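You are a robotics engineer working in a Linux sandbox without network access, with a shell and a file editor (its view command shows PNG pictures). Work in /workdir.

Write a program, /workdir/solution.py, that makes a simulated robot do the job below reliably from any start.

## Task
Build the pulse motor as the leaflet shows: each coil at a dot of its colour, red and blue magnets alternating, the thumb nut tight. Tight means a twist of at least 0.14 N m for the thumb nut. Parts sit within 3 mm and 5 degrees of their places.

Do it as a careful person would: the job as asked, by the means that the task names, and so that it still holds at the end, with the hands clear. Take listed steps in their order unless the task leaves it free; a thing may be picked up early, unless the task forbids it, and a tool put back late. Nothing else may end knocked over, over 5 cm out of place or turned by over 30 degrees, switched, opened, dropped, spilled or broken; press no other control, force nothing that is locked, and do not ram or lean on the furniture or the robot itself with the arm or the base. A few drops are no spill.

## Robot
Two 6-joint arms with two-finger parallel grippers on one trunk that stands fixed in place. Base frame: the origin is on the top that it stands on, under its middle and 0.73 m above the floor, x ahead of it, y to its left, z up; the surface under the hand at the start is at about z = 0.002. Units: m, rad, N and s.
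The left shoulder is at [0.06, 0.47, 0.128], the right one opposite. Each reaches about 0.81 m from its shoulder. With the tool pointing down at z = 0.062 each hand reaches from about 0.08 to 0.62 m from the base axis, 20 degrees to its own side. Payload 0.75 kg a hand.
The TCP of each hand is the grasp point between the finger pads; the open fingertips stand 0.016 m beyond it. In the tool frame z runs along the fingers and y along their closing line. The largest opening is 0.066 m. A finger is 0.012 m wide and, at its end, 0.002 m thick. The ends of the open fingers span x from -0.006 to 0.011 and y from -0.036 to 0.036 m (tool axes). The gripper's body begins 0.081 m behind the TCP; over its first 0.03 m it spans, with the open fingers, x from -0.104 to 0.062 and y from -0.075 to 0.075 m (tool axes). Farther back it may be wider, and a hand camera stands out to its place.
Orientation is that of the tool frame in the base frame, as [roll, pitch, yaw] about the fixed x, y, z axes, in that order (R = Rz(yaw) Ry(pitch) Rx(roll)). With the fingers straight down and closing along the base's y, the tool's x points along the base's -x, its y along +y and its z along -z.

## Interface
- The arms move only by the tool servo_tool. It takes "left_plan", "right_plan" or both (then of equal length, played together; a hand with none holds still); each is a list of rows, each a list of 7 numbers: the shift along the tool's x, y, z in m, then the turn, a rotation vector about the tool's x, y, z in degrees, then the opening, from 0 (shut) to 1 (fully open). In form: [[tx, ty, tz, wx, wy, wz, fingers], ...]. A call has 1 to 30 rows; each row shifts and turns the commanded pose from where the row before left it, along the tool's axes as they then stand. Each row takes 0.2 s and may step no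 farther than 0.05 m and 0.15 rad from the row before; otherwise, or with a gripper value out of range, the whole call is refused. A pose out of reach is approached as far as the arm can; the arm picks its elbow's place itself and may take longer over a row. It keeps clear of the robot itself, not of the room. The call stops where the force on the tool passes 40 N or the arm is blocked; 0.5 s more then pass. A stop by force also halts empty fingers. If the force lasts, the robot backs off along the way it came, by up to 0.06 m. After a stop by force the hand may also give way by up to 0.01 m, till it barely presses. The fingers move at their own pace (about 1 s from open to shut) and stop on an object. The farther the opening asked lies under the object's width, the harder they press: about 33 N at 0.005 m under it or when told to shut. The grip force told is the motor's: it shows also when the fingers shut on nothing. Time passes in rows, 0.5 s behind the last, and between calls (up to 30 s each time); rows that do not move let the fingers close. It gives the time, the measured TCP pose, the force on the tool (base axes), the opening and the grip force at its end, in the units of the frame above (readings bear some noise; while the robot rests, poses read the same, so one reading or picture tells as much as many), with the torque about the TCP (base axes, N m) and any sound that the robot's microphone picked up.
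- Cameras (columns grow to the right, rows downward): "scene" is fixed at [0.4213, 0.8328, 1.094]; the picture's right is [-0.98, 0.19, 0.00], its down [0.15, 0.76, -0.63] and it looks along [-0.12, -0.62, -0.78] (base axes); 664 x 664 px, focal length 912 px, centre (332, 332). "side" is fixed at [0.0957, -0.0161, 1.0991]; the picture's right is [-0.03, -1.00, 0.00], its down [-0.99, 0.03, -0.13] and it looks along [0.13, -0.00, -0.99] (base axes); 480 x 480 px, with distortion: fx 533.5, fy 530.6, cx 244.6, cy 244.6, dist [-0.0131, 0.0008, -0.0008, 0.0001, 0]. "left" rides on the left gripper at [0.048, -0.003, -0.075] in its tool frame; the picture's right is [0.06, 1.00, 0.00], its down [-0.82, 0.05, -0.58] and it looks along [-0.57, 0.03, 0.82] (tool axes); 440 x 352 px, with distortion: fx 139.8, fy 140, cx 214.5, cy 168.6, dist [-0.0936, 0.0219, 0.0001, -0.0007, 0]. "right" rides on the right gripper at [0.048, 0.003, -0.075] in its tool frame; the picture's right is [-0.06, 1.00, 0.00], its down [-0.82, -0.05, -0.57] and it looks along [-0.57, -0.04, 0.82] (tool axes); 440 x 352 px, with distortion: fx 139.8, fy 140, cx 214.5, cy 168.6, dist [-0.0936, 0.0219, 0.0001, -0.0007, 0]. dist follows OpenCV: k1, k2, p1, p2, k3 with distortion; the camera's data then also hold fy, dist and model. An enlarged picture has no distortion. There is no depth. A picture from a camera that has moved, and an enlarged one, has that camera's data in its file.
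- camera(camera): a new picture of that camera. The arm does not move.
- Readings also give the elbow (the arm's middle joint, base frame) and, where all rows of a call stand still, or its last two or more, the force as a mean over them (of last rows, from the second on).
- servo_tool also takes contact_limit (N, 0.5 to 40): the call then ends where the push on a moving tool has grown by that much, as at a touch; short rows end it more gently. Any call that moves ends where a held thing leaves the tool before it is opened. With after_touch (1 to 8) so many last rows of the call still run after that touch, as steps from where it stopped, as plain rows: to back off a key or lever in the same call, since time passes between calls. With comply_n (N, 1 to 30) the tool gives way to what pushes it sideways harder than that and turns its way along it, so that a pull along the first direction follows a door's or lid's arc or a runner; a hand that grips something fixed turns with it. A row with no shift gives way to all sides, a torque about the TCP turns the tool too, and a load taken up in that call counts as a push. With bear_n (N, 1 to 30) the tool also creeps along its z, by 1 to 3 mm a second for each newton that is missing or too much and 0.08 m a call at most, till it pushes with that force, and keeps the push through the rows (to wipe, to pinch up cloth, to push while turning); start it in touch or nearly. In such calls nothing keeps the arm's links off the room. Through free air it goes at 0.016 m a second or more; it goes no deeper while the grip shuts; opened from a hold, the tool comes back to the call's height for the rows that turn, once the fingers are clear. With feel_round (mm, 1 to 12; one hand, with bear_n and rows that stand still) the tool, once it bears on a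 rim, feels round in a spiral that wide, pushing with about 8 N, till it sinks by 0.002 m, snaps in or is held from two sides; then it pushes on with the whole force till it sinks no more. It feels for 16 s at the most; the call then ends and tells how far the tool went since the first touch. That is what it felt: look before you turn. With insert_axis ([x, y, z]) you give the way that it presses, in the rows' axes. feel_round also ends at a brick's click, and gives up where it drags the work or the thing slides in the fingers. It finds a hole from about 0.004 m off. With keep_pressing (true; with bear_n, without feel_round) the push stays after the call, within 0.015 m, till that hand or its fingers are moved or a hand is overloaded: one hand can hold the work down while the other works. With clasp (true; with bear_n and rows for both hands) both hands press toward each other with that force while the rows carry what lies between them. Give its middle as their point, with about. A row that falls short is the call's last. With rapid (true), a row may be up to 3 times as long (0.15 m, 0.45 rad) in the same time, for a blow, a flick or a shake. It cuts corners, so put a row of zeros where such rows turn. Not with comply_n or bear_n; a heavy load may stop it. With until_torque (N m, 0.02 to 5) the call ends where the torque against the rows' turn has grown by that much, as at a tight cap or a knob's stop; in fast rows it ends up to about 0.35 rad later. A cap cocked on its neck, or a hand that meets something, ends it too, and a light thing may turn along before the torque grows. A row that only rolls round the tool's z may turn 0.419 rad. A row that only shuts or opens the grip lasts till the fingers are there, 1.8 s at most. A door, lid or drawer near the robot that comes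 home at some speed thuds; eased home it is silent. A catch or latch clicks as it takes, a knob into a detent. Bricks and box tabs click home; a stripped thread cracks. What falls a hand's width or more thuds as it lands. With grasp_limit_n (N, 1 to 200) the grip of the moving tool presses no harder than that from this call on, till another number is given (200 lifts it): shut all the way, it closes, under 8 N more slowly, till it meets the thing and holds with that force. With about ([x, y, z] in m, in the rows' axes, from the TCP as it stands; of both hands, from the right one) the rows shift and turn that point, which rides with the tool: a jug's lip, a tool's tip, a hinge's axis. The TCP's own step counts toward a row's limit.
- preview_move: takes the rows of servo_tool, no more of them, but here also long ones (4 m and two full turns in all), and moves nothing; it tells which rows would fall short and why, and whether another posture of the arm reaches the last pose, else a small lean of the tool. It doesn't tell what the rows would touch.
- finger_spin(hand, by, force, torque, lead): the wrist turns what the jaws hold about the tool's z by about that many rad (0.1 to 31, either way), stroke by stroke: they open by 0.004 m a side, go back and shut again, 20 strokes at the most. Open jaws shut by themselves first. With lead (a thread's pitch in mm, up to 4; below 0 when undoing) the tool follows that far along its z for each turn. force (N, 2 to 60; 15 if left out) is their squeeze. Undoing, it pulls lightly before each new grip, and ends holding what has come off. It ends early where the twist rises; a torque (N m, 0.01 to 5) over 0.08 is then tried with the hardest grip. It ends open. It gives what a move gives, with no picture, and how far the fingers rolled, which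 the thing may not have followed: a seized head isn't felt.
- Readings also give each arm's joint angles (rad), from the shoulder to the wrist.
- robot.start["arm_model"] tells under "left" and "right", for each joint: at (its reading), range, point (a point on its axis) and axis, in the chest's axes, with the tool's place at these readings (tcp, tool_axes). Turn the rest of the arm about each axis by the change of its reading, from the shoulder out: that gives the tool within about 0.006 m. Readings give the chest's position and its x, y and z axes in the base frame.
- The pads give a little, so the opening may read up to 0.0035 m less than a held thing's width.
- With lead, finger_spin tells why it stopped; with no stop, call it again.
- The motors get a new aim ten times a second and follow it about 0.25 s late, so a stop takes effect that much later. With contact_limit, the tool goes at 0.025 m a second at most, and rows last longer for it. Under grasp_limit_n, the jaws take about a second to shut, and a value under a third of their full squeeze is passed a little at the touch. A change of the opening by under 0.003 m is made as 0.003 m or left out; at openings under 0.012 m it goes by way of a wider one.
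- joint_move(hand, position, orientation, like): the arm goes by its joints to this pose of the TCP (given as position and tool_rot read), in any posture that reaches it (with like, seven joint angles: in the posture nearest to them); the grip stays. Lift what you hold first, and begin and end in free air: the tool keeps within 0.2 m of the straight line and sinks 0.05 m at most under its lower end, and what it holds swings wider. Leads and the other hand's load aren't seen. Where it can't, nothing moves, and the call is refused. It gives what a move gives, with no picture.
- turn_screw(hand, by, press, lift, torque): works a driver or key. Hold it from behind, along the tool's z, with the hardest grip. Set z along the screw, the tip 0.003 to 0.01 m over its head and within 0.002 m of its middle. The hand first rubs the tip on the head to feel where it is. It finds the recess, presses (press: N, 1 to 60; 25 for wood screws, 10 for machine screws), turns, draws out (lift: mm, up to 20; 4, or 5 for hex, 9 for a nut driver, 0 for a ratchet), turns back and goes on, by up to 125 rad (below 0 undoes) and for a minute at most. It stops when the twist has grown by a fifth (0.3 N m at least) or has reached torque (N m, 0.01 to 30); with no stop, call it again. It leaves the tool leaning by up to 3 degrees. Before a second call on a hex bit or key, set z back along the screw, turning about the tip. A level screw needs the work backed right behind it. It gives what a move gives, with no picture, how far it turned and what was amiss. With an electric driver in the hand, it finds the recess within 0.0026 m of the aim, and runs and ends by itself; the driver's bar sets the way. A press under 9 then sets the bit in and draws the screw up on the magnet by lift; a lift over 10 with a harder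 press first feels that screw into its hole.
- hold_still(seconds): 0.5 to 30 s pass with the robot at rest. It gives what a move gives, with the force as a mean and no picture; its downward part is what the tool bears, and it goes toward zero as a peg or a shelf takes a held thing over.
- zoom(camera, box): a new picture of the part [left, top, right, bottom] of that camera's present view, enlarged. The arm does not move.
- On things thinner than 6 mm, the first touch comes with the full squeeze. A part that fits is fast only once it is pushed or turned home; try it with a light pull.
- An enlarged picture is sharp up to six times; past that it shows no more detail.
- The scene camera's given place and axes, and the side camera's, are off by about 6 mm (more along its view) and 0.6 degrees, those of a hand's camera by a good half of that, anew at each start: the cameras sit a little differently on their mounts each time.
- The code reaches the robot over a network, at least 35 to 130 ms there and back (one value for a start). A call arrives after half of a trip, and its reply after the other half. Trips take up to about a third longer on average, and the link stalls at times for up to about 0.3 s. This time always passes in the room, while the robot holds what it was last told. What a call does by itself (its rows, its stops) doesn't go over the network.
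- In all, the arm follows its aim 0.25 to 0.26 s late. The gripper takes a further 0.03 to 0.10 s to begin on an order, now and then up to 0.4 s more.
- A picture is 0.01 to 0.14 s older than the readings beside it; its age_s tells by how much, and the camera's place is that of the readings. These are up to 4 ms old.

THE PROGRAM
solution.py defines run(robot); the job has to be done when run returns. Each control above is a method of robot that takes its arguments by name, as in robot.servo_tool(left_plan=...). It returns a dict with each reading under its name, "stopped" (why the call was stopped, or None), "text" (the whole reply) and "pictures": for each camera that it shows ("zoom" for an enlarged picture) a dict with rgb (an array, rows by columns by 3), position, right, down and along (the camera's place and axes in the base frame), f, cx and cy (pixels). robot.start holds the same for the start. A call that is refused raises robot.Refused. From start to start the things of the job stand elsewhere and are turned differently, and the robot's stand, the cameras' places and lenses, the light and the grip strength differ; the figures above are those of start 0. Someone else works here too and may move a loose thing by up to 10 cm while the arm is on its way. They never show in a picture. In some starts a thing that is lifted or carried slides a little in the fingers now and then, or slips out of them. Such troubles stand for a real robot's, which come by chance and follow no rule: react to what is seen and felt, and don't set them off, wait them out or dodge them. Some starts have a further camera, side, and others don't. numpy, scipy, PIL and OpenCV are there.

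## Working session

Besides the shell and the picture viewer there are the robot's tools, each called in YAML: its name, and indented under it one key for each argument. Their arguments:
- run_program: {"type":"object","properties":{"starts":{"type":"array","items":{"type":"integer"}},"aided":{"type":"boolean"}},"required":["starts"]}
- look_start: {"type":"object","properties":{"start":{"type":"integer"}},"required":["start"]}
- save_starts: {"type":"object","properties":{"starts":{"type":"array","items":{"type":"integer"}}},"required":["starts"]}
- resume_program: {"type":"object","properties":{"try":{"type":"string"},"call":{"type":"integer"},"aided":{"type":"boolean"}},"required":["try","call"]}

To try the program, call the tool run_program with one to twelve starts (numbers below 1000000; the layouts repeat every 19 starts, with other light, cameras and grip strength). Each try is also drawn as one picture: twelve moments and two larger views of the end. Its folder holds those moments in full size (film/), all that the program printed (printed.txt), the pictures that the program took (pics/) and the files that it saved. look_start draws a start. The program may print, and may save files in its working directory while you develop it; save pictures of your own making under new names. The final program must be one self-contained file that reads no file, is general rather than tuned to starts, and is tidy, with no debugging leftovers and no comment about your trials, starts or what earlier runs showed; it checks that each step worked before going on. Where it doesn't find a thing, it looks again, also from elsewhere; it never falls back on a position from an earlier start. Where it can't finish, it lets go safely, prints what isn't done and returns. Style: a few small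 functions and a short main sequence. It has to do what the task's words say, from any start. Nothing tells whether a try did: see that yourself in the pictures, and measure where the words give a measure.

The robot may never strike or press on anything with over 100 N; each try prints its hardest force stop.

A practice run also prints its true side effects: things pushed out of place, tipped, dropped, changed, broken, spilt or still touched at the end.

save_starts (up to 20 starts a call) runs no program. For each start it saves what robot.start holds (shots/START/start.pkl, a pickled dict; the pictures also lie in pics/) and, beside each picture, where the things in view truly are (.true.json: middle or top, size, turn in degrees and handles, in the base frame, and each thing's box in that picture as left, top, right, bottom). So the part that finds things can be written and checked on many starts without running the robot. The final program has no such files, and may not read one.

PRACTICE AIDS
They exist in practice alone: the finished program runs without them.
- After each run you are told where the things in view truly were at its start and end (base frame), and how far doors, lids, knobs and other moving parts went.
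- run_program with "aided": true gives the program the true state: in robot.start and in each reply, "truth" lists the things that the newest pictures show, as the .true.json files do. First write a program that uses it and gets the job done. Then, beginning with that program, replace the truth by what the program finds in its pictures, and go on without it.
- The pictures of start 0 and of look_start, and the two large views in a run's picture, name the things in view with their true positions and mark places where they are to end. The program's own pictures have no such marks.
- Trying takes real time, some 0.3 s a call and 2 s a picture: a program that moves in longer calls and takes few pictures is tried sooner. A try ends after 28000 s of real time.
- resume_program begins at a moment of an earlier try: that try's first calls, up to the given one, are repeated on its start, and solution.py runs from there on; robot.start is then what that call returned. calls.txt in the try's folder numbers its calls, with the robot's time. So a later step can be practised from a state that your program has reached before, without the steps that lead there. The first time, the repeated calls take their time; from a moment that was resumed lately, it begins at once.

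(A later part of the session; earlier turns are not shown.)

```bash
cd /workdir && cat src/d_arm.py src/e_bench.py
```

```text
# ---------------------------------------------------------------- one arm

JOINTS, FINE_JOINTS, FULL_OPENING = [0, 1, 3, 4, 5, 6], [1, 2, 3], 66
PAD = (2.5, 0, 8)
FINGER = np.array([(-81, 28, 6, 42), (-46, 28, 4, 38), (-34, 21, 3, 21), (16, 6, 0, 3)])  # z, half width, y from, to
PALM = np.vstack([np.mgrid[-35:36:14, -75:76:15, -111:-80:30].reshape(3, -1).T,
                  np.mgrid[-110:-49:20, -22:23:22, -130:-84:45].reshape(3, -1).T,
                  np.mgrid[38:63:8, -12:13:8, -64:-63].reshape(3, -1).T, around(up(0), 45, -240, -160)])


def finger(opening, side, sweep=0):
    """Points all over one finger, and what it sweeps as it shuts that far, in the tool's frame."""
    def spaced(low, high):
        return np.linspace(low, high, 2 + int((high - low) / 6))

    layers = np.transpose([np.interp(np.arange(16, -81, -7), FINGER[:, 0], column) for column in FINGER.T])
    return np.array([(PAD[0] + x, side * (opening / 2 + y), z) for z, half, inner, outer in layers
                     for x in spaced(-half, half) for y in spaced(inner - sweep, outer)])


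def hand(opening, sweep=0):
    return np.vstack([PALM, finger(opening, 1, sweep), finger(opening, -1, sweep)])


class Arm:
    """An arm with its camera. Its poses are the true ones: the joints' zero offsets are allowed for."""

    def __init__(self, robot, side):
        self.robot, self.side, self.sign = robot, side, 1 if side == "left" else -1
        model, self.lens = robot.start["arm_model"][side], robot.start["pictures"][side]
        shoulder, elbow, wrist = 1000 * np.array(model["point"])[[1, 3, 5]]
        self.shoulder = shoulder + 1000 * np.array(robot.start["chest position"])
        self.lengths = norm([elbow - shoulder, wrist - elbow, 1000 * np.array(model["tcp"]) - wrist], axis=1)
        self.crook = np.arccos((elbow - shoulder)[2] / self.lengths[0]) - model["at"][1]
        self.mirror = np.array([-self.sign, 1, 1, -self.sign, 1, -self.sign])
        self.low, self.high = np.array(model["range"])[JOINTS].T + [[0.1], [-0.1]]
        self.low[[1, 2, 4]] = -0.32, self.crook + 0.35, 0.3
        self.offsets, self.way = np.zeros(6), np.ones(6)
        self.opening, self.aim, self.load = FULL_OPENING, None, None
        self.read(robot.start)
        axes = Rotation.from_matrix(np.transpose([self.lens[key] for key in ("right", "down", "along")]))
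        self.mount = inv(self.tool()) @ pose(1000 * np.array(self.lens["position"]), axes.as_rotvec())
        self.drawn_mount = self.mount

    def call(self, control, **arguments):
        try:
            return getattr(self.robot, control)(**arguments)
        except self.robot.Refused as refusal:
            self.aim = None
            raise Trouble(f"{control} was refused: {refusal}") from refusal

    def read(self, reply):
        self.reply = reply
        self.joints = np.array(reply[self.side + "_joint angles"])[JOINTS]
        self.gap = 1000 * reply[self.side + "_finger_gap"]
        self.push, self.torque = reply[self.side + "_wrist_force"][2], reply[self.side + "_moment"][2]

    def forward(self, joints):
        a, (upper, fore, last) = joints * self.mirror, self.lengths
        return (pose(self.shoulder) @ about_z(a[0]) @ about_y(a[1] + self.crook) @ up(upper)
                @ about_y(a[2] - self.crook) @ up(fore) @ about_z(a[3]) @ about_y(a[4]) @ about_z(a[5]) @ up(last))

    def inverse(self, T):
        """The joint readings at which the tool is at T; beyond reach, those of the stretched arm."""
        upper, fore, last = self.lengths
        x, y, z = T[:3, 3] - last * T[:3, 2] - self.shoulder
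        bend = np.arccos(np.clip((x * x + y * y + z * z - upper ** 2 - fore ** 2) / (2 * upper * fore), -1, 0.95))
        lean = np.arctan2(np.hypot(x, y), z) - np.arctan2(fore * np.sin(bend), upper + fore * np.cos(bend))
        W = about_y(-lean - bend) @ about_z(-np.arctan2(y, x)) @ T
        return self.mirror * [np.arctan2(y, x), lean - self.crook, bend + self.crook, np.arctan2(W[1, 2], W[0, 2]),
                              tilt(W), np.arctan2(W[2, 1], -W[2, 0])] - self.offsets

    def tool(self, joints=None):
        return self.forward((self.joints if joints is None else joints) + self.offsets)

    def leeway(self, T):
        """How far from its limit the tightest joint is with the tool at T."""
        joints = self.inverse(T)
        return min(*(joints - self.low), *(self.high - joints))

    def lag(self, joints):
        """How far friction and weight leave each joint from its aim, by the way it last turned."""
        stretch = norm((self.tool(joints)[:3, 3] - self.shoulder)[:2])
        return np.where(self.way > 0, [-5, 5, 1.5, -4, -3, -9], [5, 0.07 * stretch, 16, 3, 2, 7]) / 1000

    def reset_aim(self):
        """Makes the commanded pose known, by an absolute move to where the arm is."""
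        aim = self.forward(self.joints - self.lag(self.joints))
        self.read(self.call("joint_move", hand=self.side, position=(aim[:3, 3] / 1000).tolist(),
                            orientation=Rotation.from_matrix(aim[:3, :3]).as_euler("xyz").tolist(),
                            like=self.reply[self.side + "_joint angles"]))
        self.aim = aim

    def play(self, path):
        """Runs through a list of joint readings, one a row."""
        if self.aim is None:
            self.reset_aim()
        rows = []
        for before, joints in zip([self.joints] + path, path):
            self.way = np.where(abs(joints - before) > 0.001, np.sign(joints - before), self.way)
            rows += self.rows(self.forward(joints - self.lag(joints)))
        self.send(rows)

    def rows(self, aim):
        """The rows, mostly one, that take the commanded pose on to a new aim."""
        shift, turn = np.split(twist(inv(self.aim) @ aim), 2)
        self.aim, count = aim, 1 + int(max(norm(shift) / 48, norm(turn) / 0.145))
        return [np.r_[apply(pose(turn=-turn * i / count), shift) / 1000 / count, np.degrees(turn) / count,
                      self.opening / FULL_OPENING].tolist() for i in range(count)]

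    def send(self, rows, **options):
        """Plays rows; gives False if they ended at a twist that was asked for."""
        for first in range(0, len(rows), 30):
            self.read(self.call("servo_tool", **{self.side + "_plan": rows[first:first + 30]}, **options))
            if self.reply["stopped"] or "out of reach" in self.reply["text"]:
                self.aim = None
                if "torque grew" in self.reply["text"]:
                    return False
                raise Trouble(f"the {self.side} arm stopped: {self.reply['stopped'] or 'out of reach'}")
        return True

    def line(self, corners, step=35):
        """Joint readings along straight ways from pose to pose, as near as the joints' limits allow."""
        path = [self.joints]
        for goal in corners:
            first, last = path[-1], np.clip(self.inverse(goal), self.low, self.high)
            start, goal = self.tool(first), self.tool(last)
            count = int(0.98 + max(norm(goal[:3, 3] - start[:3, 3]) / step, abs(last - first).max() / 0.13))
            for share in np.linspace(0, 1, count + 1)[1:]:
                between = first + share * (last - first)
                T = self.tool(between)
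                T[:3, 3] = start[:3, 3] + share * (goal[:3, 3] - start[:3, 3])
                joints = between + (self.inverse(T) - between + np.pi) % (2 * np.pi) - np.pi
                path.append(np.clip(joints, self.low, self.high))
            path += [last] * (count > 0)
        return path[1:] or path

    def move(self, goal, step=35):
        self.play(self.line([goal], step))

    def nudge(self, point, goal):
        """Shifts a point of the tool to a nearby goal, by the three joints that move most finely."""
        here = apply(self.tool(), point)
        slopes = [apply(self.tool(self.joints + 1e-4 * e), point) - here for e in np.eye(6)[FINE_JOINTS]]
        change, lag = np.zeros(6), self.lag(self.joints)
        change[FINE_JOINTS] = 1e-4 * np.linalg.solve(np.transpose(slopes), goal - here)
        self.way = np.where(abs(change) > 0.0015, np.sign(change), self.way)
        change = 0.8 * change * (change * self.way > 0) + 0.75 * (lag - self.lag(self.joints))
        self.send(self.rows(self.forward(self.inverse(self.aim) + self.offsets + change)))

    def settle(self, point, goal, within=1.2):
        """Nudges till a point of the tool rests that near the goal; gives how far off it ends."""
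        for _ in range(10):
            miss = apply(self.tool(), point) - goal
            height_suits = -1.3 < miss[2] < (1.3 if self.push < 7 else np.inf)
            if norm(miss[:2]) < within and height_suits:
                break
            self.nudge(point, goal + (0, 0, miss[2] * height_suits))
        return norm(apply(self.tool(), point) - goal)

    def wound(self):
        """How far the wrist is turned about the tool's z from its middle."""
        return self.joints[5] * self.mirror[5]

    def roll(self, angle, step=0.4, **options):
        """Turns the wrist alone, then rests; gives False if a twist that was asked for ended it."""
        count, opening = 1 + int(abs(angle) / step), self.opening / FULL_OPENING
        self.aim = None if self.aim is None else self.aim @ about_z(angle)
        self.way[5] = np.sign(angle * self.mirror[5])
        return self.send([[0, 0, 0, 0, 0, float(np.degrees(angle) / count), opening]] * count
                         + [[0, 0, 0, 0, 0, 0, opening]] * 3, **options)

    def fingers(self, opening):
        self.opening = min(opening, FULL_OPENING)
        self.send([[0, 0, 0, 0, 0, 0, self.opening / FULL_OPENING]])

    def carried(self):
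        return Thing(self.load.shape, self.tool() @ self.load.pose)

    def body(self):
        """Points all over the hand and what it holds, in the tool's frame."""
        return np.vstack([hand(self.gap), self.load.hull]) if self.load else hand(self.gap)

    def look(self, points, past=()):
        """An enlarged picture of the points from the hand's camera, past the fingers and what else stands over them."""
        camera, (k1, k2) = self.tool() @ self.mount, self.lens.get("dist", (0, 0))[:2]
        local, size = apply(inv(camera), points), np.array(self.lens["rgb"].shape[1::-1])
        flat = np.clip(local[:, :2] / np.maximum(local[:, 2:], 1), -1.8, 1.8)
        square = (flat ** 2).sum(1, keepdims=True)
        uv = self.lens["f"] * flat * (1 + k1 * square + k2 * square ** 2) + (self.lens["cx"], self.lens["cy"])
        low = np.clip(uv.min(0), 0, size - 30)
        box = np.r_[low, np.clip(uv.max(0), low + 30, size)].round().astype(int).tolist()
        screens = [apply(self.tool(), dots[dots[:, 2] > -60]) for dots in (finger(self.gap, 1), finger(self.gap, -1))]
        screens += [drum for thing in past for drum in thing.drums_over(np.mean(points, axis=0)[2])]
        return View(self.call("zoom", camera=self.side, box=box)["pictures"]["zoom"], camera, screens)


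# ---------------------------------------------------------------- the bench: what stands where, and ways across it

CRUISE = 120
TURNS = np.arange(36) * np.pi / 18


def down(place, heading=0.0, lean=0.0):
    """A tool pose with the fingers down; a lean below 0 points them along the heading."""
    return pose(place) @ about_z(heading) @ about_y(np.pi + lean)


class Bench:
    def __init__(self, robot):
        self.arms = [Arm(robot, side) for side in ("left", "right")]
        self.out = list(self.arms)
        self.fixed, self.loose, self.motor = [Thing(STANDS, pose())], [], []
        self.to_do, self.done = list(SEATS), []
        self.asides = cycle([(0, 0), (35, 20), (-35, 20), (0, -40)])

    def seat_pose(self, seat):
        return level(self.motor[-1].pose @ pose(seat.place))

    def parts(self, shape):
        return [thing for thing in self.loose if thing.shape is shape]

    def lacks(self, shape):
        return len(self.parts(shape)) < sum(seat.shape is shape for seat in self.to_do)

    def known(self, shape):
        """The places of known things that could be taken for a lost part of that shape."""
        fitted = [Thing(shape, host.pose @ pose(seat.place)) for host, seat in self.done if seat.shape is shape]
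        terminals = [place for base in self.motor[:1] for place in apply(base.pose, at(TERMINALS, (15,)))]
        return [thing.middle for thing in self.loose + fitted] + terminals

    def tick_off(self, part):
        """Counts a part that sits on the next seat as a piece of the motor from now on."""
        seat, host = self.to_do.pop(0), self.motor[-1]
        self.loose.remove(part)
        self.done.append((host, seat))
        if part.shape is ROTOR:
            self.motor.append(Thing(ROTOR.joined(SHAFT_END, (0, 0, 28)), part.pose))
        else:
            host.shape = host.shape.joined(part.shape, seat.place)

    def clearance(self, points, skip=None):
        """For each set of points, how near it comes to a thing."""
        return np.min([thing.distance(points).min(-1)
                       for thing in self.fixed + self.loose + self.motor if thing is not skip], axis=0)

    def park(self, but=None):
        for arm in [arm for arm in self.out if arm is not but]:
            self.cross(arm, down((340, 430 * arm.sign, 150)))
        self.out = [but] if but else []

    def travel(self, arm, goal):
        self.park(but=arm)
        self.cross(arm, goal)

    def cross(self, arm, goal):
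        """Goes up, across and down, drawing in toward the arm's own side where the straight way is not clear."""
        body, home, ways = arm.body(), np.array([270, 230 * arm.sign]), []
        ends = [up(max(0, CRUISE - apply(T, body)[:, 2].min())) @ T for T in (arm.tool(), goal)]
        for share in (0, 0.3, 0.6, 1):
            drawn = [pose((*share * (home - T[:2, 3]), 0)) @ T for T in ends if share]
            path = arm.line([ends[0], *drawn, ends[1], goal])
            points = np.array([apply(arm.tool(joints), body) for joints in path])
            high = points[..., 2].min(1) > CRUISE - 30
            ways.append((min(self.clearance(points[high]), default=np.inf), path))
            if ways[-1][0] > 12:
                break
        arm.play(max(ways, key=lambda way: way[0])[1])

    def overlook(self, arm, spot, distance, axis=(0, 0, 1)):
        """Brings the hand's camera to where it sees a spot past the fingers, as nearly along the axis as it can."""
        poses = [down(spot, heading, lean) @ pose((distance / 13 - 48, 0, 75 - distance))
                 for lean in (0, -0.25, -0.5, 0.5) for heading in TURNS[::2]]
        room = self.clearance(np.array([apply(T, arm.body()) for T in poses]))
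        costs = [np.arccos(0.9999 * abs(T[:3, 2] @ axis)) + 0.1 * abs(arm.inverse(T) - arm.joints)[5]
                 + 5 * max(0, 0.05 - arm.leeway(T)) + max(0, 20 - gap) for T, gap in zip(poses, room)]
        self.travel(arm, poses[np.argmin(costs)])

    def nearest_arm(self, spot):
        return min(self.arms, key=lambda arm: norm(arm.shoulder[:2] - spot[:2]))
```

```bash
cd /workdir && cat src/f_find.py src/h_main.py
```

```text
# ---------------------------------------------------------------- finding things

COLUMNS = (550, 400, 240, 80)
TILES = [np.array([x, y, 0]) for i, y in enumerate((-80, -240, -400, 80, 240, 400)) for x in COLUMNS[::(-1) ** i]]
CLEAR, DOUBTFUL = 0.72, 0.55  # shares of a shape's edges that show in a picture
OTHER_KIT = 370               # beyond this y lie another kit's parts


@dataclass(eq=False)
class Find(Thing):
    quality: float
    view: View


def picture_of(arm, shape, T, margin, past=()):
    ends = 3 + margin * np.sin(tilt(T))
    points = around(T, shape.radius + margin, -ends, min(shape.height, 40) + ends)
    return arm.look(points, [arm.carried()] if arm.load else past)


def measure(arm, shape, guesses, span, spread=USUAL_SPREAD, least=0.5, past=()):
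    """The pose of a shape near one of the guesses, from a close picture; None if it is not there."""
    T, quality = best_fit(picture_of(arm, shape, guesses[0], span + 3, past), shape, guesses, span, spread)
    return T if quality > least else None


def heights(T):
    return [up(z) @ T for z in (0, -4, 4)]


def headings(shape, T):
    return [T @ about_z(angle) for angle in np.arange(0, shape.repeat or 0.01, 0.07)]


def attitudes(shape, place):
    """The poses in which a part that has fallen may rest on a place."""
    slopes = [0.25] if shape is ROTOR else np.pi / 6 * np.arange(1, 7 if shape is NUT else 4)
    counts = [1 + 2 * int(3 + 4.5 * np.sin(slope)) for slope in slopes]
    return [pose(place)] + [shape.resting(place, slope, 2 * np.pi * i / count)
                            for slope, count in zip(slopes, counts) for i in range(count)]


def in_line(view, places, others):
    """Which of the places show at the same spot of the picture as one of the others."""
    rays = np.reshape(others, (-1, 3)) - view.camera[:3, 3]
    return (norm(np.cross(places[..., None, :] - view.camera[:3, 3], rays), axis=-1) < 12 * norm(rays, axis=1)).any(-1)


def candidates(view, shape, guesses, known):
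    """For each of a few new spots of the picture that look like the shape, the poses that it may have there."""
    hits = np.reshape(search(view, shape, guesses, 90), (-1, 4, 4))
    middles = hits[:, :3] @ (0, 0, shape.height / 2, 1)
    left = ~in_line(view, middles, known)
    for _ in range(4):
        if left.any():
            group = left & in_line(view, middles, middles[left][0])
            left &= ~group
            T, quality = max([refine(view, shape, hit, (3, 3, 8, *[0.05 + 0.1 * tilt(hit)] * 3), (4, 3, 2, 2))
                              for hit in hits[group][:12]], key=lambda fit: fit[1])
            if quality > 0.5:
                yield [T, *hits[group][:12]]


def spot(bench, arm, view, shape, guesses):
    """The new things of a shape in the picture of a tile, each with how clear it is at a closer look."""
    finds = []
    for poses in candidates(view, shape, guesses, bench.known(shape)):
        close = picture_of(arm, shape, poses[0], 7, bench.motor if shape.grip else ())
        T, quality = best_fit(close, shape, poses, 4)
        if quality > (0.82 if T[1, 3] > OTHER_KIT else DOUBTFUL) and colour_share(close, shape, T)[0] > 0.3:
            finds.append(Find(shape, T if shape.repeat else steadied(T, 0.2), quality, view))
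    return finds


def view_tile(bench, tile):
    arm = bench.nearest_arm(tile)
    bench.overlook(arm, tile, 280)
    return arm, arm.look(around(pose(tile), 135, 0, 20))


def tiles_near(place, tiles=TILES):
    return sorted(tiles, key=lambda tile: norm(tile[:2] - place[:2]))


def admit(bench, finds, least, fallen):
    """Notes the finds that are clearer than that as loose parts, the clearest first; gives the other finds."""
    for find in sorted(finds, key=lambda find: -find.quality):
        at_motor = fallen and min(thing.distance(find.middle) for thing in bench.motor) < 25
        rests = -10 < find.low < (100 if at_motor else 14) and bench.clearance(find.middle[None]) > -8
        wanted = bench.lacks(find.shape) and not in_line(find.view, find.middle, bench.known(find.shape))
        print('  found', find.shape.name, find.middle, 'q %.2f' % find.quality, 'tilt %.0f' % np.degrees(tilt(find.pose)), 'low %.1f' % find.low, 'room %.1f' % bench.clearance(find.middle[None]), rests, wanted) if find.quality > least else None  #D
        if find.quality > least and rests and wanted:
            if not fallen or tell_ends(bench, find) > (0.5 if at_motor else CLEAR):
                bench.loose.append(Thing(find.shape, find.pose))
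    return [find for find in finds if find.quality <= least]


def survey(bench, shapes, tiles, fallen=False):
    """Looks over tile after tile till none of these shapes is lacking; doubtful finds count only at the end."""
    finds = []
    for tile in tiles:
        lacking = [shape for shape in dict.fromkeys(shapes) if bench.lacks(shape)]
        if lacking and bench.clearance(around(pose(tile), 90, 0, 0)[:, None]).max() > 0:
            arm, view = view_tile(bench, tile)
            at_motor = fallen and norm(tile[:2] - bench.motor[0].pose[:2, 3]) < 110
            places = [tile + (0, 0, z) for z in ((1, 18, 44, 70, 88) if at_motor else [1])]
            for shape in lacking:
                poses = [T for place in places for T in (attitudes(shape, place) if fallen else [pose(place)])]
                finds += spot(bench, arm, view, shape, [guess for T in poses for guess in headings(shape, T)])
                finds = admit(bench, finds, CLEAR, fallen)
    admit(bench, finds, DOUBTFUL, fallen)


def tell_ends(bench, part):
    """Looks at an end of a part, which is bare metal at the foot of a magnet or the nut; gives how clear it is."""
    arm, shape = bench.nearest_arm(part.middle), part.shape
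    bench.overlook(arm, part.middle, 190, part.pose[:3, 2])
    view = picture_of(arm, shape, part.pose, 9, bench.motor)
    ways = sorted([part.pose, part.pose @ shape.flip], key=lambda T: T[:3, 2] @ (view.camera[:3, 3] - part.middle))
    foot_on, top_on = (best_fit(view, shape, heights(T) + [T @ up(-5), T @ up(5)], 6) for T in ways)
    end = view.pixels(around(top_on[0], 6, shape.height, shape.height))[None]
    bare = sample(view.has(shape.marks[0][3]), end).sum() < 0.35 * sample(view.open, end).sum()
    print('  ends foot %.2f top %.2f colour %.1f of %.1f' % (foot_on[1], top_on[1], sample(view.has(shape.marks[0][3]), end).sum(), sample(view.open, end).sum()))  #D
    T, quality = foot_on if shape in (NUT, *MAGNETS.values()) and (bare or foot_on[1] > top_on[1] + 0.1) else top_on
    part.pose = steadied(T, 0.1)
    print('  ends', part.middle, part.pose[:3, 2])  #D
    return quality


def hunt(bench, shape):
    """Looks for parts that have gone astray, on the motor too, outward from the hand and each time from elsewhere."""
    place = bench.out[0].tool()[:3, 3] * (1, 1, 0)
    sight(bench, bench.out[0])
    tiles, aside = [place, bench.motor[0].pose[:3, 3] * (1, 1, 0), *TILES], next(bench.asides)
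    survey(bench, [shape], [tile + (*aside, 0) for tile in tiles_near(place, tiles)], fallen=True)


def find_base(bench):
    for tile in tiles_near(np.mean(TILES, axis=0)):
        arm, view = view_tile(bench, tile)
        guesses = [T for z in (0, -10, 10) for T in headings(BASE, pose(tile) @ up(z))]
        for find in spot(bench, arm, view, BASE, guesses):
            return Thing(BASE, find.pose)
    raise Trouble("the base is nowhere to be seen")


def find_leaflets(bench, y):
    """The leaflet that stands along the bench's far side at about that y, as a list of one or none."""
    fits, place = [], (500, y, 0)
    for x, aside in ((410, -70), (410, 70), (370, 0)):
        arm = bench.nearest_arm((x, y + aside))
        bench.travel(arm, down((x, y + aside, 290), lean=-0.6))
        view = arm.look(np.mgrid[-100:131:230, -330:331:660, 0:151:150].reshape(3, -1).T + place)
        guesses = [pose(place, (0, 0, angle)) for angle in np.arange(-0.2, 0.2, 0.015)]
        fits.append(best_fit(view, LEAFLET, guesses, 120, (10, 10, 1, 0.003, 0.01, 0.05)))
        if fits[-1][1] > 0.8:
            break
    T, quality = max(fits, key=lambda fit: fit[1])
    return [Thing(LEAFLET, T)] if quality > 0.5 else []


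def fit_arms(arms, sightings, guess):
    """Sets the joints' offsets and the cameras' mounts so that all sightings agree on the base's pose."""
    usual = [0.02, 0.01, 0.01, 0.05, 0.05, 0.05, 2.5, 2.5, 2.5, 0.006, 0.006, 0.006]
    scale = np.r_[usual, usual, 20, 20, 1, 0.003, 0.003, 0.1]

    def misses(unknowns):
        *each, base = np.split(unknowns * scale, [12, 24])
        for arm, x in zip(arms, each):
            arm.offsets, arm.mount = x[:6], arm.drawn_mount @ pose(x[6:9], x[9:])
        to_base = inv(guess @ pose(base[:3], base[3:]))
        errors = [twist(to_base @ arm.tool(joints) @ arm.mount @ seen) for arm, joints, seen in sightings]
        return np.r_[np.ravel(np.divide(errors, [0.3, 0.3, 0.3, 0.003, 0.003, 0.002])), unknowns]

    best = least_squares(misses, 0 * scale, loss="soft_l1", ftol=1e-4).x
    return guess @ pose(*np.split((best * scale)[24:], 2)), np.sqrt(np.mean(misses(best) ** 2))


def calibrate(bench, base):
    """Shows the base to both hand cameras from all sides; gives whether all sightings agree."""
    sightings, guess = [], level(base.pose)
    guess[2, 3] = 2
    for arm in sorted(bench.arms, key=lambda arm: arm not in bench.out):
        x, y, _ = base.pose[:3, 3] - arm.shoulder
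        frame = pose((*base.pose[:2, 3], 0)) @ about_z(np.arctan2(y, x))
        for back, heading, lean in ((120, 2.7, 0), (100, 2, 0), (50, 1.1, 0), (10, 0, 0), (80, 0, -0.5),
                                    (50, -1.1, 0), (100, -2.2, 0)):
            bench.travel(arm, frame @ down((-back, 0, 140), heading, lean))
            guesses = [base.pose @ pose((0, 0, z), (0, 0, angle)) for z in (0, -7, 7) for angle in (0, -0.06, 0.06)]
            T = measure(arm, BASE, guesses, 30, (30, 30, 30, 1, 1, 1), least=0.6)
            if T is not None:
                sightings.append((arm, arm.joints, inv(arm.tool() @ arm.mount) @ T))
                base.pose, misfit = fit_arms(bench.arms, sightings, guess)
        if sum(sighting[0] is arm for sighting in sightings) < 5 or misfit > 2:
            return False
    print('misfit', misfit)  #D
    return True


def get_bearings(bench):
    """Finds the base, learns from it where the hands truly are, then finds the leaflets and the parts."""
    bench.motor = [find_base(bench)]
    if not calibrate(bench, bench.motor[0]):
        raise Trouble("the views of the base do not agree")
    bench.fixed[1:] = find_leaflets(bench, 600) + find_leaflets(bench, 0)
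    if not any(abs(leaflet.pose[1, 3]) < 300 for leaflet in bench.fixed[1:]):
        raise Trouble("the leaflet is nowhere to be seen")
    survey(bench, [seat.shape for seat in SEATS], TILES)
    for t in bench.fixed[1:] + bench.motor: print('FOUND', t.shape.name, t.pose[:3, 3], np.degrees(twist(t.pose)[3:]).round())  #D
    return True


def sight(bench, arm):
    """Measures where the motor stands now: its rotor, or its base while it has none."""
    host = bench.motor[-1]
    for distance, span, aside in [(235, 8, (0, 0))] + [(320, 110, aside) for aside in [(0, 0), *90 * circle(4)]]:
        guess = pose((*aside, 0)) @ level(host.pose)
        bench.overlook(arm, guess[:3, 3], distance - guess[2, 3])
        T = measure(arm, host.shape, headings(host.shape, guess), span, least=0.45)
        if T is not None:
            for thing in bench.motor[:-1]:
                thing.pose[:2, 3] = T[:2, 3]
            print('  host', twist(inv(host.pose) @ T) * [1, 1, 1, 57, 57, 57], T[:3, 3])  #D
            host.pose = T
            return sight(bench, arm) if span > 10 else None
    raise Trouble(f"the {host.shape.name} is nowhere to be seen")


# ---------------------------------------------------------------- the job

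def sits(bench, part, seat):
    """Whether a part is on its seat; the nut may be anywhere along the thread."""
    x, y, z = (part.pose - bench.seat_pose(seat))[:3, 3]
    print('  sits', np.array([x, y, z])) if np.hypot(x, y) < 20 else None  #D
    return np.hypot(x, y) < 6 and -5 < z < (14 if part.shape is NUT else 4) and tilt(part.pose) < 0.2


def advance(bench):
    """Takes one step toward filling the next seat; gives whether it is filled."""
    seat, arm = bench.to_do[0], next((arm for arm in bench.arms if arm.load), None)
    if arm is None:
        if bench.lacks(seat.shape):
            hunt(bench, seat.shape)
        for part in bench.parts(seat.shape):
            if sits(bench, part, seat):
                if seat.shape is NUT:
                    tighten(bench, part, seat)
                bench.tick_off(part)
                save_state(bench, bench.arms[0].robot, 's%d' % len(bench.done))  #D
                return True
        arm = fetch(bench, seat)
    if arm.load:
        (start_nut if seat.shape is NUT else put)(bench, arm, seat)
    return False


def fetch(bench, seat):
    """Takes a part for the seat, and sets it down again if it needs another hold; gives the arm used."""
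    on_motor = [part for part in bench.parts(seat.shape) if part.low > PLATE - 4]
    parts = on_motor or bench.parts(seat.shape)
    plan = min([plan_fit(bench, part, part.pose, seat) for part in parts], default=Plan())
    if plan.cost > 7:
        plan = min([plan] + [plan_relay(bench, part, seat) for part in parts])
    if not plan.arm:
        bench.loose = [thing for thing in bench.loose if thing not in parts]
        raise Trouble(f"no {seat.shape.name} is to be seen where a hand can get at it")
    print(seat.shape.name, 'cost %.1f' % plan.cost, plan.arm.side, 'lean %.0f' % (180 - np.degrees(tilt(plan.held))), None if plan.stop is None else plan.stop[:3, 2:].T.ravel(), 'call', plan.arm.robot.n)  #D
    take(bench, plan)
    if plan.stop is not None:
        set_down(bench, plan.arm, plan.stop)
    return plan.arm


def recover(bench, let_go):
    """After a mishap: lifts the hands clear and, if asked to let go, sets what they still hold on the table."""
    for arm in bench.out:
        arm.fingers(arm.opening)
        if not holds_on(arm):
            arm.load = None
            arm.fingers(arm.opening or arm.gap + 14)
        arm.move(up(max(0, CRUISE - apply(arm.tool(), arm.body())[:, 2].min())) @ arm.tool(), 12)
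        if arm.load and let_go:
            set_down(bench, arm, min(stops(bench, arm.load),
                                     key=lambda T: best_turn(bench, arm, arm.load, T, arm.load.pose, 25)[0] + 5 * tilt(T)))


def persist(bench, step):
    """Repeats a step till it is done, recovering from mishaps on the way; gives whether it got done."""
    mishaps, upset = 0, False
    for _ in range(20):
        try:
            if upset:
                recover(bench, let_go=mishaps % 3 == 0)
            upset = False
            if step(bench):
                return True
        except (Trouble, ValueError, cv2.error) as trouble:
            print(f"Mishap: {trouble}.")
            print('   at call', bench.arms[0].robot.n); bench.arms[0].robot.camera(camera='scene'); save_state(bench, bench.arms[0].robot, 't%d' % bench.arms[0].robot.n)  #D
            mishaps, upset = mishaps + 1, True
            if mishaps == 8:
                break
    return False


def withdraw(bench):
    recover(bench, let_go=True)
    bench.park()
    return True


def run(robot):
    bench = Bench(robot)
    going = persist(bench, get_bearings)
    save_state(bench, robot, 's0')  #D
    while going and bench.to_do:
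        going = persist(bench, advance)
    persist(bench, withdraw)
    print(f"Not done: {', '.join(seat.shape.name for seat in bench.to_do)}." if bench.to_do else "The motor is built.")
```

```bash
cd /workdir && cat src/g_hands.py; cat hooks.py
```

```text
# ---------------------------------------------------------------- choosing holds

LEANS = [0, -0.2, 0.2, -0.4, 0.4, -0.6, 0.6, -0.75, 0.75, -0.9, 0.9]


@dataclass
class Plan:
    """A part's way in one hand: to a stop on the table, or without one to its seat."""
    cost: float = np.inf
    part: Thing = None
    arm: Arm = None
    held: np.ndarray = None
    stop: np.ndarray = None

    def __lt__(self, other):
        return self.cost < other.cost


def hold(shape, lean, tips):
    """The pose of a part in the tool's frame: between the pads, the nut on the axis that the wrist turns about."""
    centre = up(PAD[2]) if shape is NUT else pose(PAD)
    return centre @ about_y(np.pi - lean) @ up(-tips - 6 * abs(np.sin(lean)) - PAD[2] * abs(np.cos(lean)))


def best_turn(bench, arm, part, T, held, rise):
    """The cost and the pose of a part at T when it is turned about its axis as suits the hand best."""
    options = []
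    for turned in (T @ about_z(angle) for angle in TURNS):
        tool = turned @ inv(held)
        if abs(tool[2, 1]) < 0.2 and apply(tool, PALM)[:, 2].min() > 10:
            leeway = min(arm.leeway(tool), arm.leeway(up(rise) @ tool))
            cost = 4 * max(0, 0.2 - leeway) + 0.05 * abs(arm.inverse(tool) - arm.joints)[5]
            options += [(cost + abs(tool[2, 1]) + 1 + tool[2, 2], turned, tool)] * int(leeway > 0)
    if not options:
        return np.inf, T
    points = hand(part.shape.width(held) + 10, sweep=3)
    room = bench.clearance(np.array([apply(tool, points) for _, _, tool in options]), part)
    cramp = np.where(room > -2.5, 5 / (1 + np.clip(room, 0, 12)) - 8 * np.minimum(room, 0), np.inf)
    costs = [option[0] for option in options] + cramp
    return costs.min(), options[costs.argmin()][1]


def plan_move(bench, part, start, goal, rise, holds):
    """The cheapest plan that brings a part from one pose to another in one of these holds."""
    best = Plan()
    for held in holds:
        for arm in bench.arms:
            cost = 3 * (np.pi - tilt(held)) + 0.1 * (arm not in bench.out)
            for T, height in ((start, 35), (goal, rise)):
                if cost < best.cost:
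                    cost += best_turn(bench, arm, part, T, held, height)[0]
            best = min(best, Plan(cost, part, arm, held))
    return best


def plan_fit(bench, part, start, seat):
    holds = [hold(part.shape, lean, part.shape.grip[1]) for lean in ([0] if part.shape is NUT else LEANS)]
    return plan_move(bench, part, start, bench.seat_pose(seat), seat.mouth + 14, holds)


def plan_stop(bench, part, start, stop):
    """A plan to set a part on the table; where it is hemmed in, it is taken by its upper edge or by its ends."""
    shape = part.shape
    leans = LEANS if tilt(stop) < 1 else [side * lean for lean in (0.7, 0.9, 1.2, 1.57) for side in (1, -1)]
    holds = [hold(shape, lean, min(shape.grip[1], 4)) for lean in leans]
    holds += [held @ shape.flip for held in holds if tilt(stop) > 1]
    plan = plan_move(bench, part, start, stop, 35, holds)
    if plan.cost > 11:
        by_ends = [pose(PAD, (np.pi / 2, 0, 0)) @ pose((0, out * shape.radius, -shape.height / 2)) for out in (0.5, 1)]
        by_edge = [up(min(5, shape.height - 8)) @ held for held in holds]
        plan = min(plan, plan_move(bench, part, start, stop, 35, by_edge + by_ends))
    return replace(plan, stop=stop)


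def stops(bench, part):
    """Poses on the table, standing and then lying, with room for the fingers and where both hands reach best."""
    grid = np.mgrid[120:481:30, -240:241:30, 1:2].reshape(3, -1).T
    grid = grid[bench.clearance(grid[:, None] + (0, 0, 10), part) > part.shape.radius + 22]
    places = tiles_near(np.array([200, 0]), grid)[:30]
    return [pose(place) for place in places] + [part.shape.resting(place, np.pi / 2, heading)
                                                for place in places[::3] for heading in TURNS[::6]]


def plan_relay(bench, part, seat):
    """For a part that no hand can bring to its seat in one go: a plan to stand it, or else lay it, on the table."""
    plans = [Plan()]
    for stop in stops(bench, part):
        lying, upright = tilt(stop) > 1, pose((*Thing(part.shape, stop).middle[:2], 1))
        if sum((tilt(plan.stop) > 1) == lying for plan in plans[1:]) < 4 and min(plans).cost > 12 * lying:
            plan = plan_stop(bench, part, part.pose, stop)
            if plan.arm:
                rest = plan_stop(bench, part, stop, upright) if lying else plan_fit(bench, part, stop, seat)
                plans += [replace(plan, cost=plan.cost + rest.cost + 3 * lying)] if rest.arm else []
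    return min(plans)


# ---------------------------------------------------------------- taking and placing parts

def holds_on(arm):
    return arm.load is not None and arm.gap > arm.load.shape.width(arm.load.pose) - 6


def check_load(arm):
    """Measures how the part lies between the fingers."""
    shape, guess = arm.load.shape, arm.carried().pose
    if not holds_on(arm):
        raise Trouble(f"the {shape.name} is not in the hand")
    view = arm.look(around(guess, min(shape.radius, 22) + 7, -9, shape.height + 4))
    guesses = [arm.tool() @ pose(PAD) @ pose((0, 0, slide), (0, swing, 0)) @ inv(pose(PAD)) @ arm.load.pose
               for slide in (0, -4, 4, 8) for swing in ((0, -0.1, 0.1, -0.2, 0.2) if shape is ROTOR else (0, -0.3, 0.3))]
    T, quality = best_fit(view, shape, guesses, 6, (3, 3, 3, 0.1, 0.1, 0.1))
    if quality < 0.5:
        raise Trouble(f"the {shape.name} does not show in the hand")
    print('  load', twist(inv(pose(PAD)) @ inv(arm.tool()) @ T @ inv(arm.load.pose) @ pose(PAD)) * [1, 1, 1, 57, 57, 57], round(arm.gap, 1))  #D
    arm.load.pose = inv(arm.tool()) @ T


def reach(bench, arm, part, held):
    """Looks at a part from close above and brings the open fingers down beside it; gives its pose."""
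    held = held @ inv(best_turn(bench, arm, part, part.pose, held, 35)[1]) @ part.pose
    width = part.shape.width(held)
    room = bench.clearance(apply(part.pose @ inv(held), hand(width + 10)), part)
    arm.opening = width + float(np.clip(10 + 2 * room, 6, 12))
    bench.travel(arm, up(38 - part.shape.grip[1]) @ part.pose @ inv(held))
    bench.loose.remove(part)
    T = measure(arm, part.shape, heights(part.pose), 9, past=bench.motor)
    if T is None or tilt(inv(part.pose) @ T) > 0.35:
        raise Trouble(f"the {part.shape.name} is not where it was")
    print('  seen', twist(inv(part.pose) @ T) * [1, 1, 1, 57, 57, 57], T[:3, 3])  #D
    part.pose = steadied(T, 0.04)
    grasp = part.pose @ inv(held)
    grasp = up(max(0, part.low + 2 - apply(grasp, hand(arm.opening))[:, 2].min())) @ grasp
    arm.move(up(1.5) @ grasp, 8)
    if arm.settle(PAD, apply(grasp, PAD)) > 4:
        raise Trouble(f"the fingers do not get down beside the {part.shape.name}")
    print('  at', apply(inv(grasp) @ arm.tool(), PAD) - PAD)  #D
    return grasp


def height_over(arm, goal):
    return (arm.carried().pose - goal)[2, 3]


def sink(arm, goal, height):
    """Eases the held part down over the goal, pressing lightly at most; gives whether it got below that height."""
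    behind = 0
    while height_over(arm, goal) > height and behind < (15 if arm.push < 10 else 6):
        before = height_over(arm, goal)
        arm.nudge(arm.load.pose[:3, 3], goal[:3, 3] + (0, 0, before - 3))
        behind = max(0, behind + 2.4 - (before - height_over(arm, goal)))
        print('   sink', apply(arm.tool(), arm.load.pose[:3, 3]) - goal[:3, 3], arm.reply[arm.side + '_wrist_force'])  #D
    return height_over(arm, goal) <= height


def hover(bench, arm, T, height):
    """Holds the part at a height over a pose; gives that pose, turned as the part is."""
    cost, goal = best_turn(bench, arm, arm.load, T, arm.load.pose, height)
    if cost == np.inf:
        raise Trouble(f"the {arm.load.shape.name} cannot get there in this hold")
    bench.travel(arm, up(height) @ goal @ inv(arm.load.pose))
    return goal


def release(bench, arm, part, room):
    """Opens the hand by that much, draws it up and notes where the part then is."""
    grasp, arm.load = arm.tool(), None
    arm.fingers(part.shape.width(inv(grasp) @ part.pose) + room)
    arm.move(up(35) @ grasp, 12)
    T = measure(arm, part.shape, heights(part.pose), 6)
    if T is None:
        raise Trouble(f"the {part.shape.name} has not stayed where it was put")
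    print('  placed', twist(inv(part.pose) @ T) * [1, 1, 1, 57, 57, 57], 'tilt %.1f' % np.degrees(tilt(T)))  #D
    part.pose = steadied(T, 0.04)
    bench.loose.append(part)


def lower(bench, arm, goal):
    """Stands the held part down at a pose just below it."""
    arm.move(up(3) @ goal @ inv(arm.load.pose), 6)
    sink(arm, goal, -4)
    release(bench, arm, arm.carried(), 14)


def take(bench, plan):
    """Grasps a part and lifts it a little; puts it back if it slides too far in the fingers."""
    arm, part, grasp = plan.arm, plan.part, reach(bench, plan.arm, plan.part, plan.held)
    arm.fingers(0)
    if arm.gap > part.shape.width(plan.held) + 1.5:
        arm.fingers(arm.gap + 6)
        raise Trouble(f"the fingers have caught something besides the {part.shape.name}")
    arm.load = Thing(part.shape, inv(grasp) @ part.pose)
    arm.move(up(15) @ grasp, 8)
    check_load(arm)
    if norm(apply(grasp, arm.load.middle) - part.middle) > 6:
        lower(bench, arm, part.pose)
        raise Trouble(f"the {part.shape.name} slid in the fingers")


def set_down(bench, arm, stop):
    goal = hover(bench, arm, stop, 25)
    with suppress(Trouble):
        check_load(arm)
    lower(bench, arm, goal)


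def present(bench, arm, seat):
    """Holds the part just over the mouth of its seat; gives the pose in which it is to end."""
    sight(bench, arm)
    goal, host = hover(bench, arm, bench.seat_pose(seat), seat.mouth + 14), bench.motor[-1]
    if seat.shape is NUT:
        back = -STROKE - arm.wound()
        arm.roll(back)
        goal = goal @ about_z(-back)
    T = measure(arm, host.shape, [host.pose], 4, least=0.35)
    print('  again', None if T is None else twist(inv(host.pose) @ T) * [1, 1, 1, 57, 57, 57], None if T is None else apply(T, seat.place) - goal[:3, 3])  #D
    if T is None or norm((apply(T, seat.place) - goal[:3, 3])[:2]) > 4:
        raise Trouble(f"the {host.shape.name} has moved")
    goal[:3, 3] = apply(up(-seat.mouth) @ T @ up(seat.mouth), seat.place)
    check_load(arm)
    arm.move(up(seat.mouth + 3) @ goal @ inv(arm.load.pose), 3)
    return goal


def put(bench, arm, seat):
    """Slides the held part home and lets go of it."""
    goal = present(bench, arm, seat)
    if not sink(arm, goal, seat.mouth - 5):
        raise Trouble(f"the {seat.shape.name} does not slide on")
    arm.move(up(-2) @ goal @ inv(arm.load.pose), 6)
    if not sink(arm, goal, 1.5) and height_over(arm, goal) > 4:
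        raise Trouble(f"the {seat.shape.name} does not go home")
    release(bench, arm, arm.carried(), 10 if any(seat.place[:2]) else 18)


# ---------------------------------------------------------------- the thumb nut

STROKE, SNUG, TIGHT, WELL_TIGHT = 2.85, 0.08, 0.16, 0.22  # half a stroke of the wrist; twists in N m


def start_nut(bench, arm, seat):
    """Sets the held nut on the shaft, gives it a first turn and lets go of it."""
    goal = present(bench, arm, seat)
    arm.settle(arm.load.pose[:3, 3], apply(goal, (0, 0, seat.mouth + 3)))
    if not sink(arm, goal, seat.mouth - 0.5) and height_over(arm, goal) > seat.mouth + 3:
        raise Trouble("the thumb nut does not get down to the thread")
    nut, arm.load = arm.carried(), None
    arm.roll(2 * STROKE, 0.2, until_torque=SNUG)
    arm.move(arm.tool())
    release(bench, arm, nut, 14)


def regrip(arm, nut, held):
    """Winds the open hand back and shuts it on the nut; gives the torque that the wrist's own friction showed."""
    arm.fingers(NUT.grip[0] + 14)
    arm.roll(-STROKE - 0.05 - arm.wound())
    nut.pose = measure(arm, NUT, heights(level(nut.pose)), 6)
    if nut.pose is None:
        raise Trouble("the thumb nut is not where it was")
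    grasp = level(arm.tool() @ held)
    grasp[:3, 3] = nut.pose[:3, 3]
    arm.move(grasp @ inv(held))
    arm.settle(held[:3, 3], nut.pose[:3, 3], 0.7)
    print('  grip off', apply(inv(arm.tool()), nut.pose[:3, 3]) - held[:3, 3], [(t['centre'][:2], t.get('turn_deg', t.get('yaw'))) for t in arm.robot.__dict__.get('truth', []) if t['name'] == 'stator base'])  #D
    arm.roll(0.05)
    friction = arm.torque
    arm.fingers(0)
    arm.nudge(PAD, apply(up(-4) @ arm.tool(), PAD))  # else the thread would lift the base
    return friction


def tighten(bench, nut, seat):
    """Runs the nut down stroke by stroke, slowly near the collar, then twists it tight in small steps."""
    plan, frictions, snug = plan_fit(bench, nut, level(nut.pose), seat), [], False
    if not plan.arm:
        raise Trouble("no hand can get at the thumb nut")
    arm = plan.arm
    reach(bench, arm, nut, plan.held)
    for _ in range(12):
        frictions.append(regrip(arm, nut, plan.held))
        height, twists = (nut.pose - bench.seat_pose(seat))[2, 3], [0]
        print('  nut', apply(inv(bench.seat_pose(seat)), nut.pose[:3, 3]), 'tilt %.1f' % np.degrees(tilt(nut.pose)), 'friction', frictions[-1], 'gap %.1f' % arm.gap, arm.reply[arm.side + '_grasp_force'], 'call', arm.robot.n)  #D
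        while snug and height < 3.5 and len(twists) < 9 and twists[-1] < WELL_TIGHT:
            arm.roll(0.05)
            twists.append(arm.torque - np.mean(frictions))
            print('  twist %.2f' % twists[-1])  #D
        if max(twists) > TIGHT:
            return release(bench, arm, nut, 14)
        snug = not arm.roll(STROKE - arm.wound(), 0.4 if height > 4.5 else 0.1, until_torque=SNUG)
    raise Trouble("the thumb nut does not get tight")

# ======== development hooks
import pickle, time, traceback, io, builtins
from PIL import Image
np.set_printoptions(precision=2, suppress=True, linewidth=200)
LOG = []
TEXT = io.StringIO()
def print(*a, **k):
    builtins.print(*a, file=TEXT)
    if str(a[0]).startswith(('Mishap', 'Not done', 'The motor', 'Traceback', 'calls')): builtins.print(*[str(x)[-400:] for x in a])
_View = View.__init__
def _vinit(self, picture, camera, screens=()):
    _View(self, picture, camera, screens)
    b = io.BytesIO(); Image.fromarray(picture['rgb']).save(b, 'PNG', compress_level=3)
    self.entry = dict(png=b.getvalue(), f=picture['f'], cx=picture['cx'], cy=picture['cy'], camera=camera, screens=screens, fits=[])
    self.number = len(LOG); LOG.append(self.entry)
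View.__init__ = _vinit
def _note(view, shape, guess, T, q):
    view.entry['fits'].append((dict(vars(shape)), guess, T, q))
    print('   [pic %d %s q %.2f c %.2f]' % (view.number, shape.name, q, colour_share(view, shape, T, np.zeros((1, 3)))[0]))
View.note = _note
class Spy:
    def __init__(s, robot): s._r = robot; s.n = 0; s.last = robot.start; s.real = 0
    def __getattr__(s, name):
        f = getattr(s._r, name)
        if name in ('start', 'Refused'): return f
        def g(**k):
            t = time.time(); r = f(**k); s.n += 1; s.real += time.time() - t
            if 't' in r: s.last = r
            if r.get('truth'): s.truth = r['truth']
            text = [l for l in r['text'].split('\n') if l and not l.startswith(('left', 'right', 'chest', 't:'))]
            if name not in ('zoom', 'camera') and text: print('   <%d %s %s>' % (s.n, name, ' | '.join(text)[:600]))
            F = max([norm(r.get(side + '_wrist_force', [0])) for side in ('left', 'right')])
            if F > 25: print('   FORCE', s.n, r['left_wrist_force'], r['right_wrist_force'])
            return r
        return g
def dev_run(robot, main):
    spy = Spy(robot); t = time.time()
    try: main(spy)
    except Exception: print(traceback.format_exc())
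    finally:
        print('calls', spy.n, 'pics', len(LOG), 'sim t', spy.last.get('t'), 'real', round(time.time() - t), 'in calls', round(spy.real))
        pickle.dump(LOG, open('log.pkl', 'wb')); open('log.txt', 'w').write(TEXT.getvalue())

def save_state(bench, robot, name):
    print('STATE', name, robot.n, robot.last.get('t'))
    A = [{k: (v if k != 'load' or v is None else (v.shape.name, v.pose)) for k, v in vars(a).items() if k not in ('robot', 'reply')} for a in bench.arms]
    for a, x in zip(bench.arms, A): x['reply'] = {k: v for k, v in a.reply.items() if k != 'pictures'}; x['lens'] = dict(a.lens, rgb=np.zeros(a.lens['rgb'].shape[:2] + (0,)))
    f = lambda L: [(dict(vars(t.shape)), t.pose) for t in L]
    pickle.dump((A, f(bench.fixed), f(bench.loose), f(bench.motor), [a.side for a in bench.out], len(bench.done)), open(name + '.pkl', 'wb'))
def load_state(robot, data, done=None):
    A, fixed, loose, motor, out, *n = pickle.loads(data); done = n[0] if n else done
    N = {s.name: s for s in [seat.shape for seat in SEATS] + [LEAFLET, STANDS]}
    bench = Bench.__new__(Bench); bench.arms = []
    for x in A:
        a = Arm.__new__(Arm); vars(a).update(x); a.robot = robot
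        if a.load: a.load = Thing(N[a.load[0]], a.load[1])
        bench.arms.append(a)
    bench.fixed, bench.loose = [[Thing(N[d['name']], T) for d, T in L] for L in (fixed, loose)]
    bench.motor = [Thing((Wheel if d['name'] == 'rotor' else Shape)(**d), T) for d, T in motor]; bench.out = [a for a in bench.arms if a.side in out]
    if done is None: done = 14 - len(bench.loose)
    bench.to_do = SEATS[done:]; bench.done = [(bench.motor[i > 7], SEATS[i]) for i in range(done)]
    bench.asides = cycle([(0, 0), (35, 20), (-35, 20), (0, -40)])
    return bench
_run = run
def run(robot): dev_run(robot, _run)
```

```bash
cd /workdir && for d in runs/022_*; do echo $d $(grep twist $d/log.txt | awk '{print $2}' | tr '\n' ' ') $(grep "  nut" $d/log.txt | tail -1); done; grep -n -B14 -A3 "cannot get there" runs/022_start30/log.txt | head -90
```

```text
runs/022_start22 0.25 nut [ 2.88 -0.09 1.15] tilt 1.1 friction 0.1 gap 25.9 32.7 call 497
runs/022_start30 0.18 0.22 nut [3.57 1.07 0.29] tilt 0.4 friction 0.08 gap 25.8 23.3 call 575
runs/022_start35 0.08 0.16 0.20 0.16 0.14 0.12 0.17 0.15 nut [1.21 1.45 1.03] tilt 0.3 friction 0.07 gap 26.2 20.6 call 553
runs/022_start38 0.27 nut [-0.6 1.1 1.93] tilt 0.4 friction 0.03 gap 25.7 33.1 call 620
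runs/022_start39 0.26 nut [1.96 2.72 0.6 ] tilt 1.0 friction 0.08 gap 26.1 32.4 call 532
runs/022_start40 0.25 nut [0.22 0.3 0.63] tilt 0.5 friction 0.09 gap 26.0 33.7 call 515
runs/022_start41 0.26 nut [1.75 1.22 2.32] tilt 0.4 friction 0.04 gap 25.7 33.6 call 486
runs/022_start42 0.20 0.23 nut [2.61 0.19 0.62] tilt 0.1 friction 0.07 gap 25.9 32.7 call 538
runs/022_start44 0.26 nut [-1.58 0.62 0.62] tilt 0.4 friction 0.04 gap 26.0 31.9 call 540
runs/022_start47 0.21 0.24 nut [-0.52 3.71 1.17] tilt 0.3 friction 0.08 gap 25.7 33.1 call 546
307-   sink [0.01 0.03 5.55] [-4.6, -4.9, -0.4]
308-   sink [-0.16  0.51  3.3 ] [-5.1, -5.7, -0.1]
309-   [pic 139 blue magnet q 0.72 c 1.00]
310-  placed [-0.56 -0.47 -0.3  -0.16 -0.23  0.  ] tilt 0.4
311-  sits [ 0.36 -0.43  0.52]
312-STATE s12 390 639.8
313-collar cost 4.2 left lean 23 None call 390
314-   [pic 140 collar q 1.00 c 1.00]
315-  seen [-3.21 -0.88  0.66 -0.05 -0.33  0.01] [207.31 283.92   0.63]
316-  at [0.6  0.07 1.27]
317-   [pic 141 collar q 1.00 c 1.00]
318-  load [-0.21 -0.04 -1.31  0.16  0.47  0.1 ] 20.5
319-   [pic 142 rotor q 0.89 c 0.94]
320-  host [ 0.3   0.92 -0.14 -0.37 -0.3   0.11] [ 334.14 -116.99   44.22]
321:Mishap: the collar cannot get there in this hold.
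322-   at call 401
323-STATE t402 402 660.5
324-   [pic 143 rotor q 0.89 c 0.97]
325-  host [-0.22 -0.88  0.42 -0.17  0.07  0.1 ] [ 335.04 -117.07   44.65]
326:Mishap: the collar cannot get there in this hold.
327-   at call 406
328-STATE t407 407 666.8
329-   [pic 144 rotor q 0.90 c 0.95]
330-  host [ 0.52 -0.31 -0.41  0.04 -0.09  0.04] [ 335.27 -116.51   44.24]
331:Mishap: the collar cannot get there in this hold.
332-   at call 411
333-STATE t412 412 672.8
334-   [pic 145 collar q 1.00 c 0.94]
```

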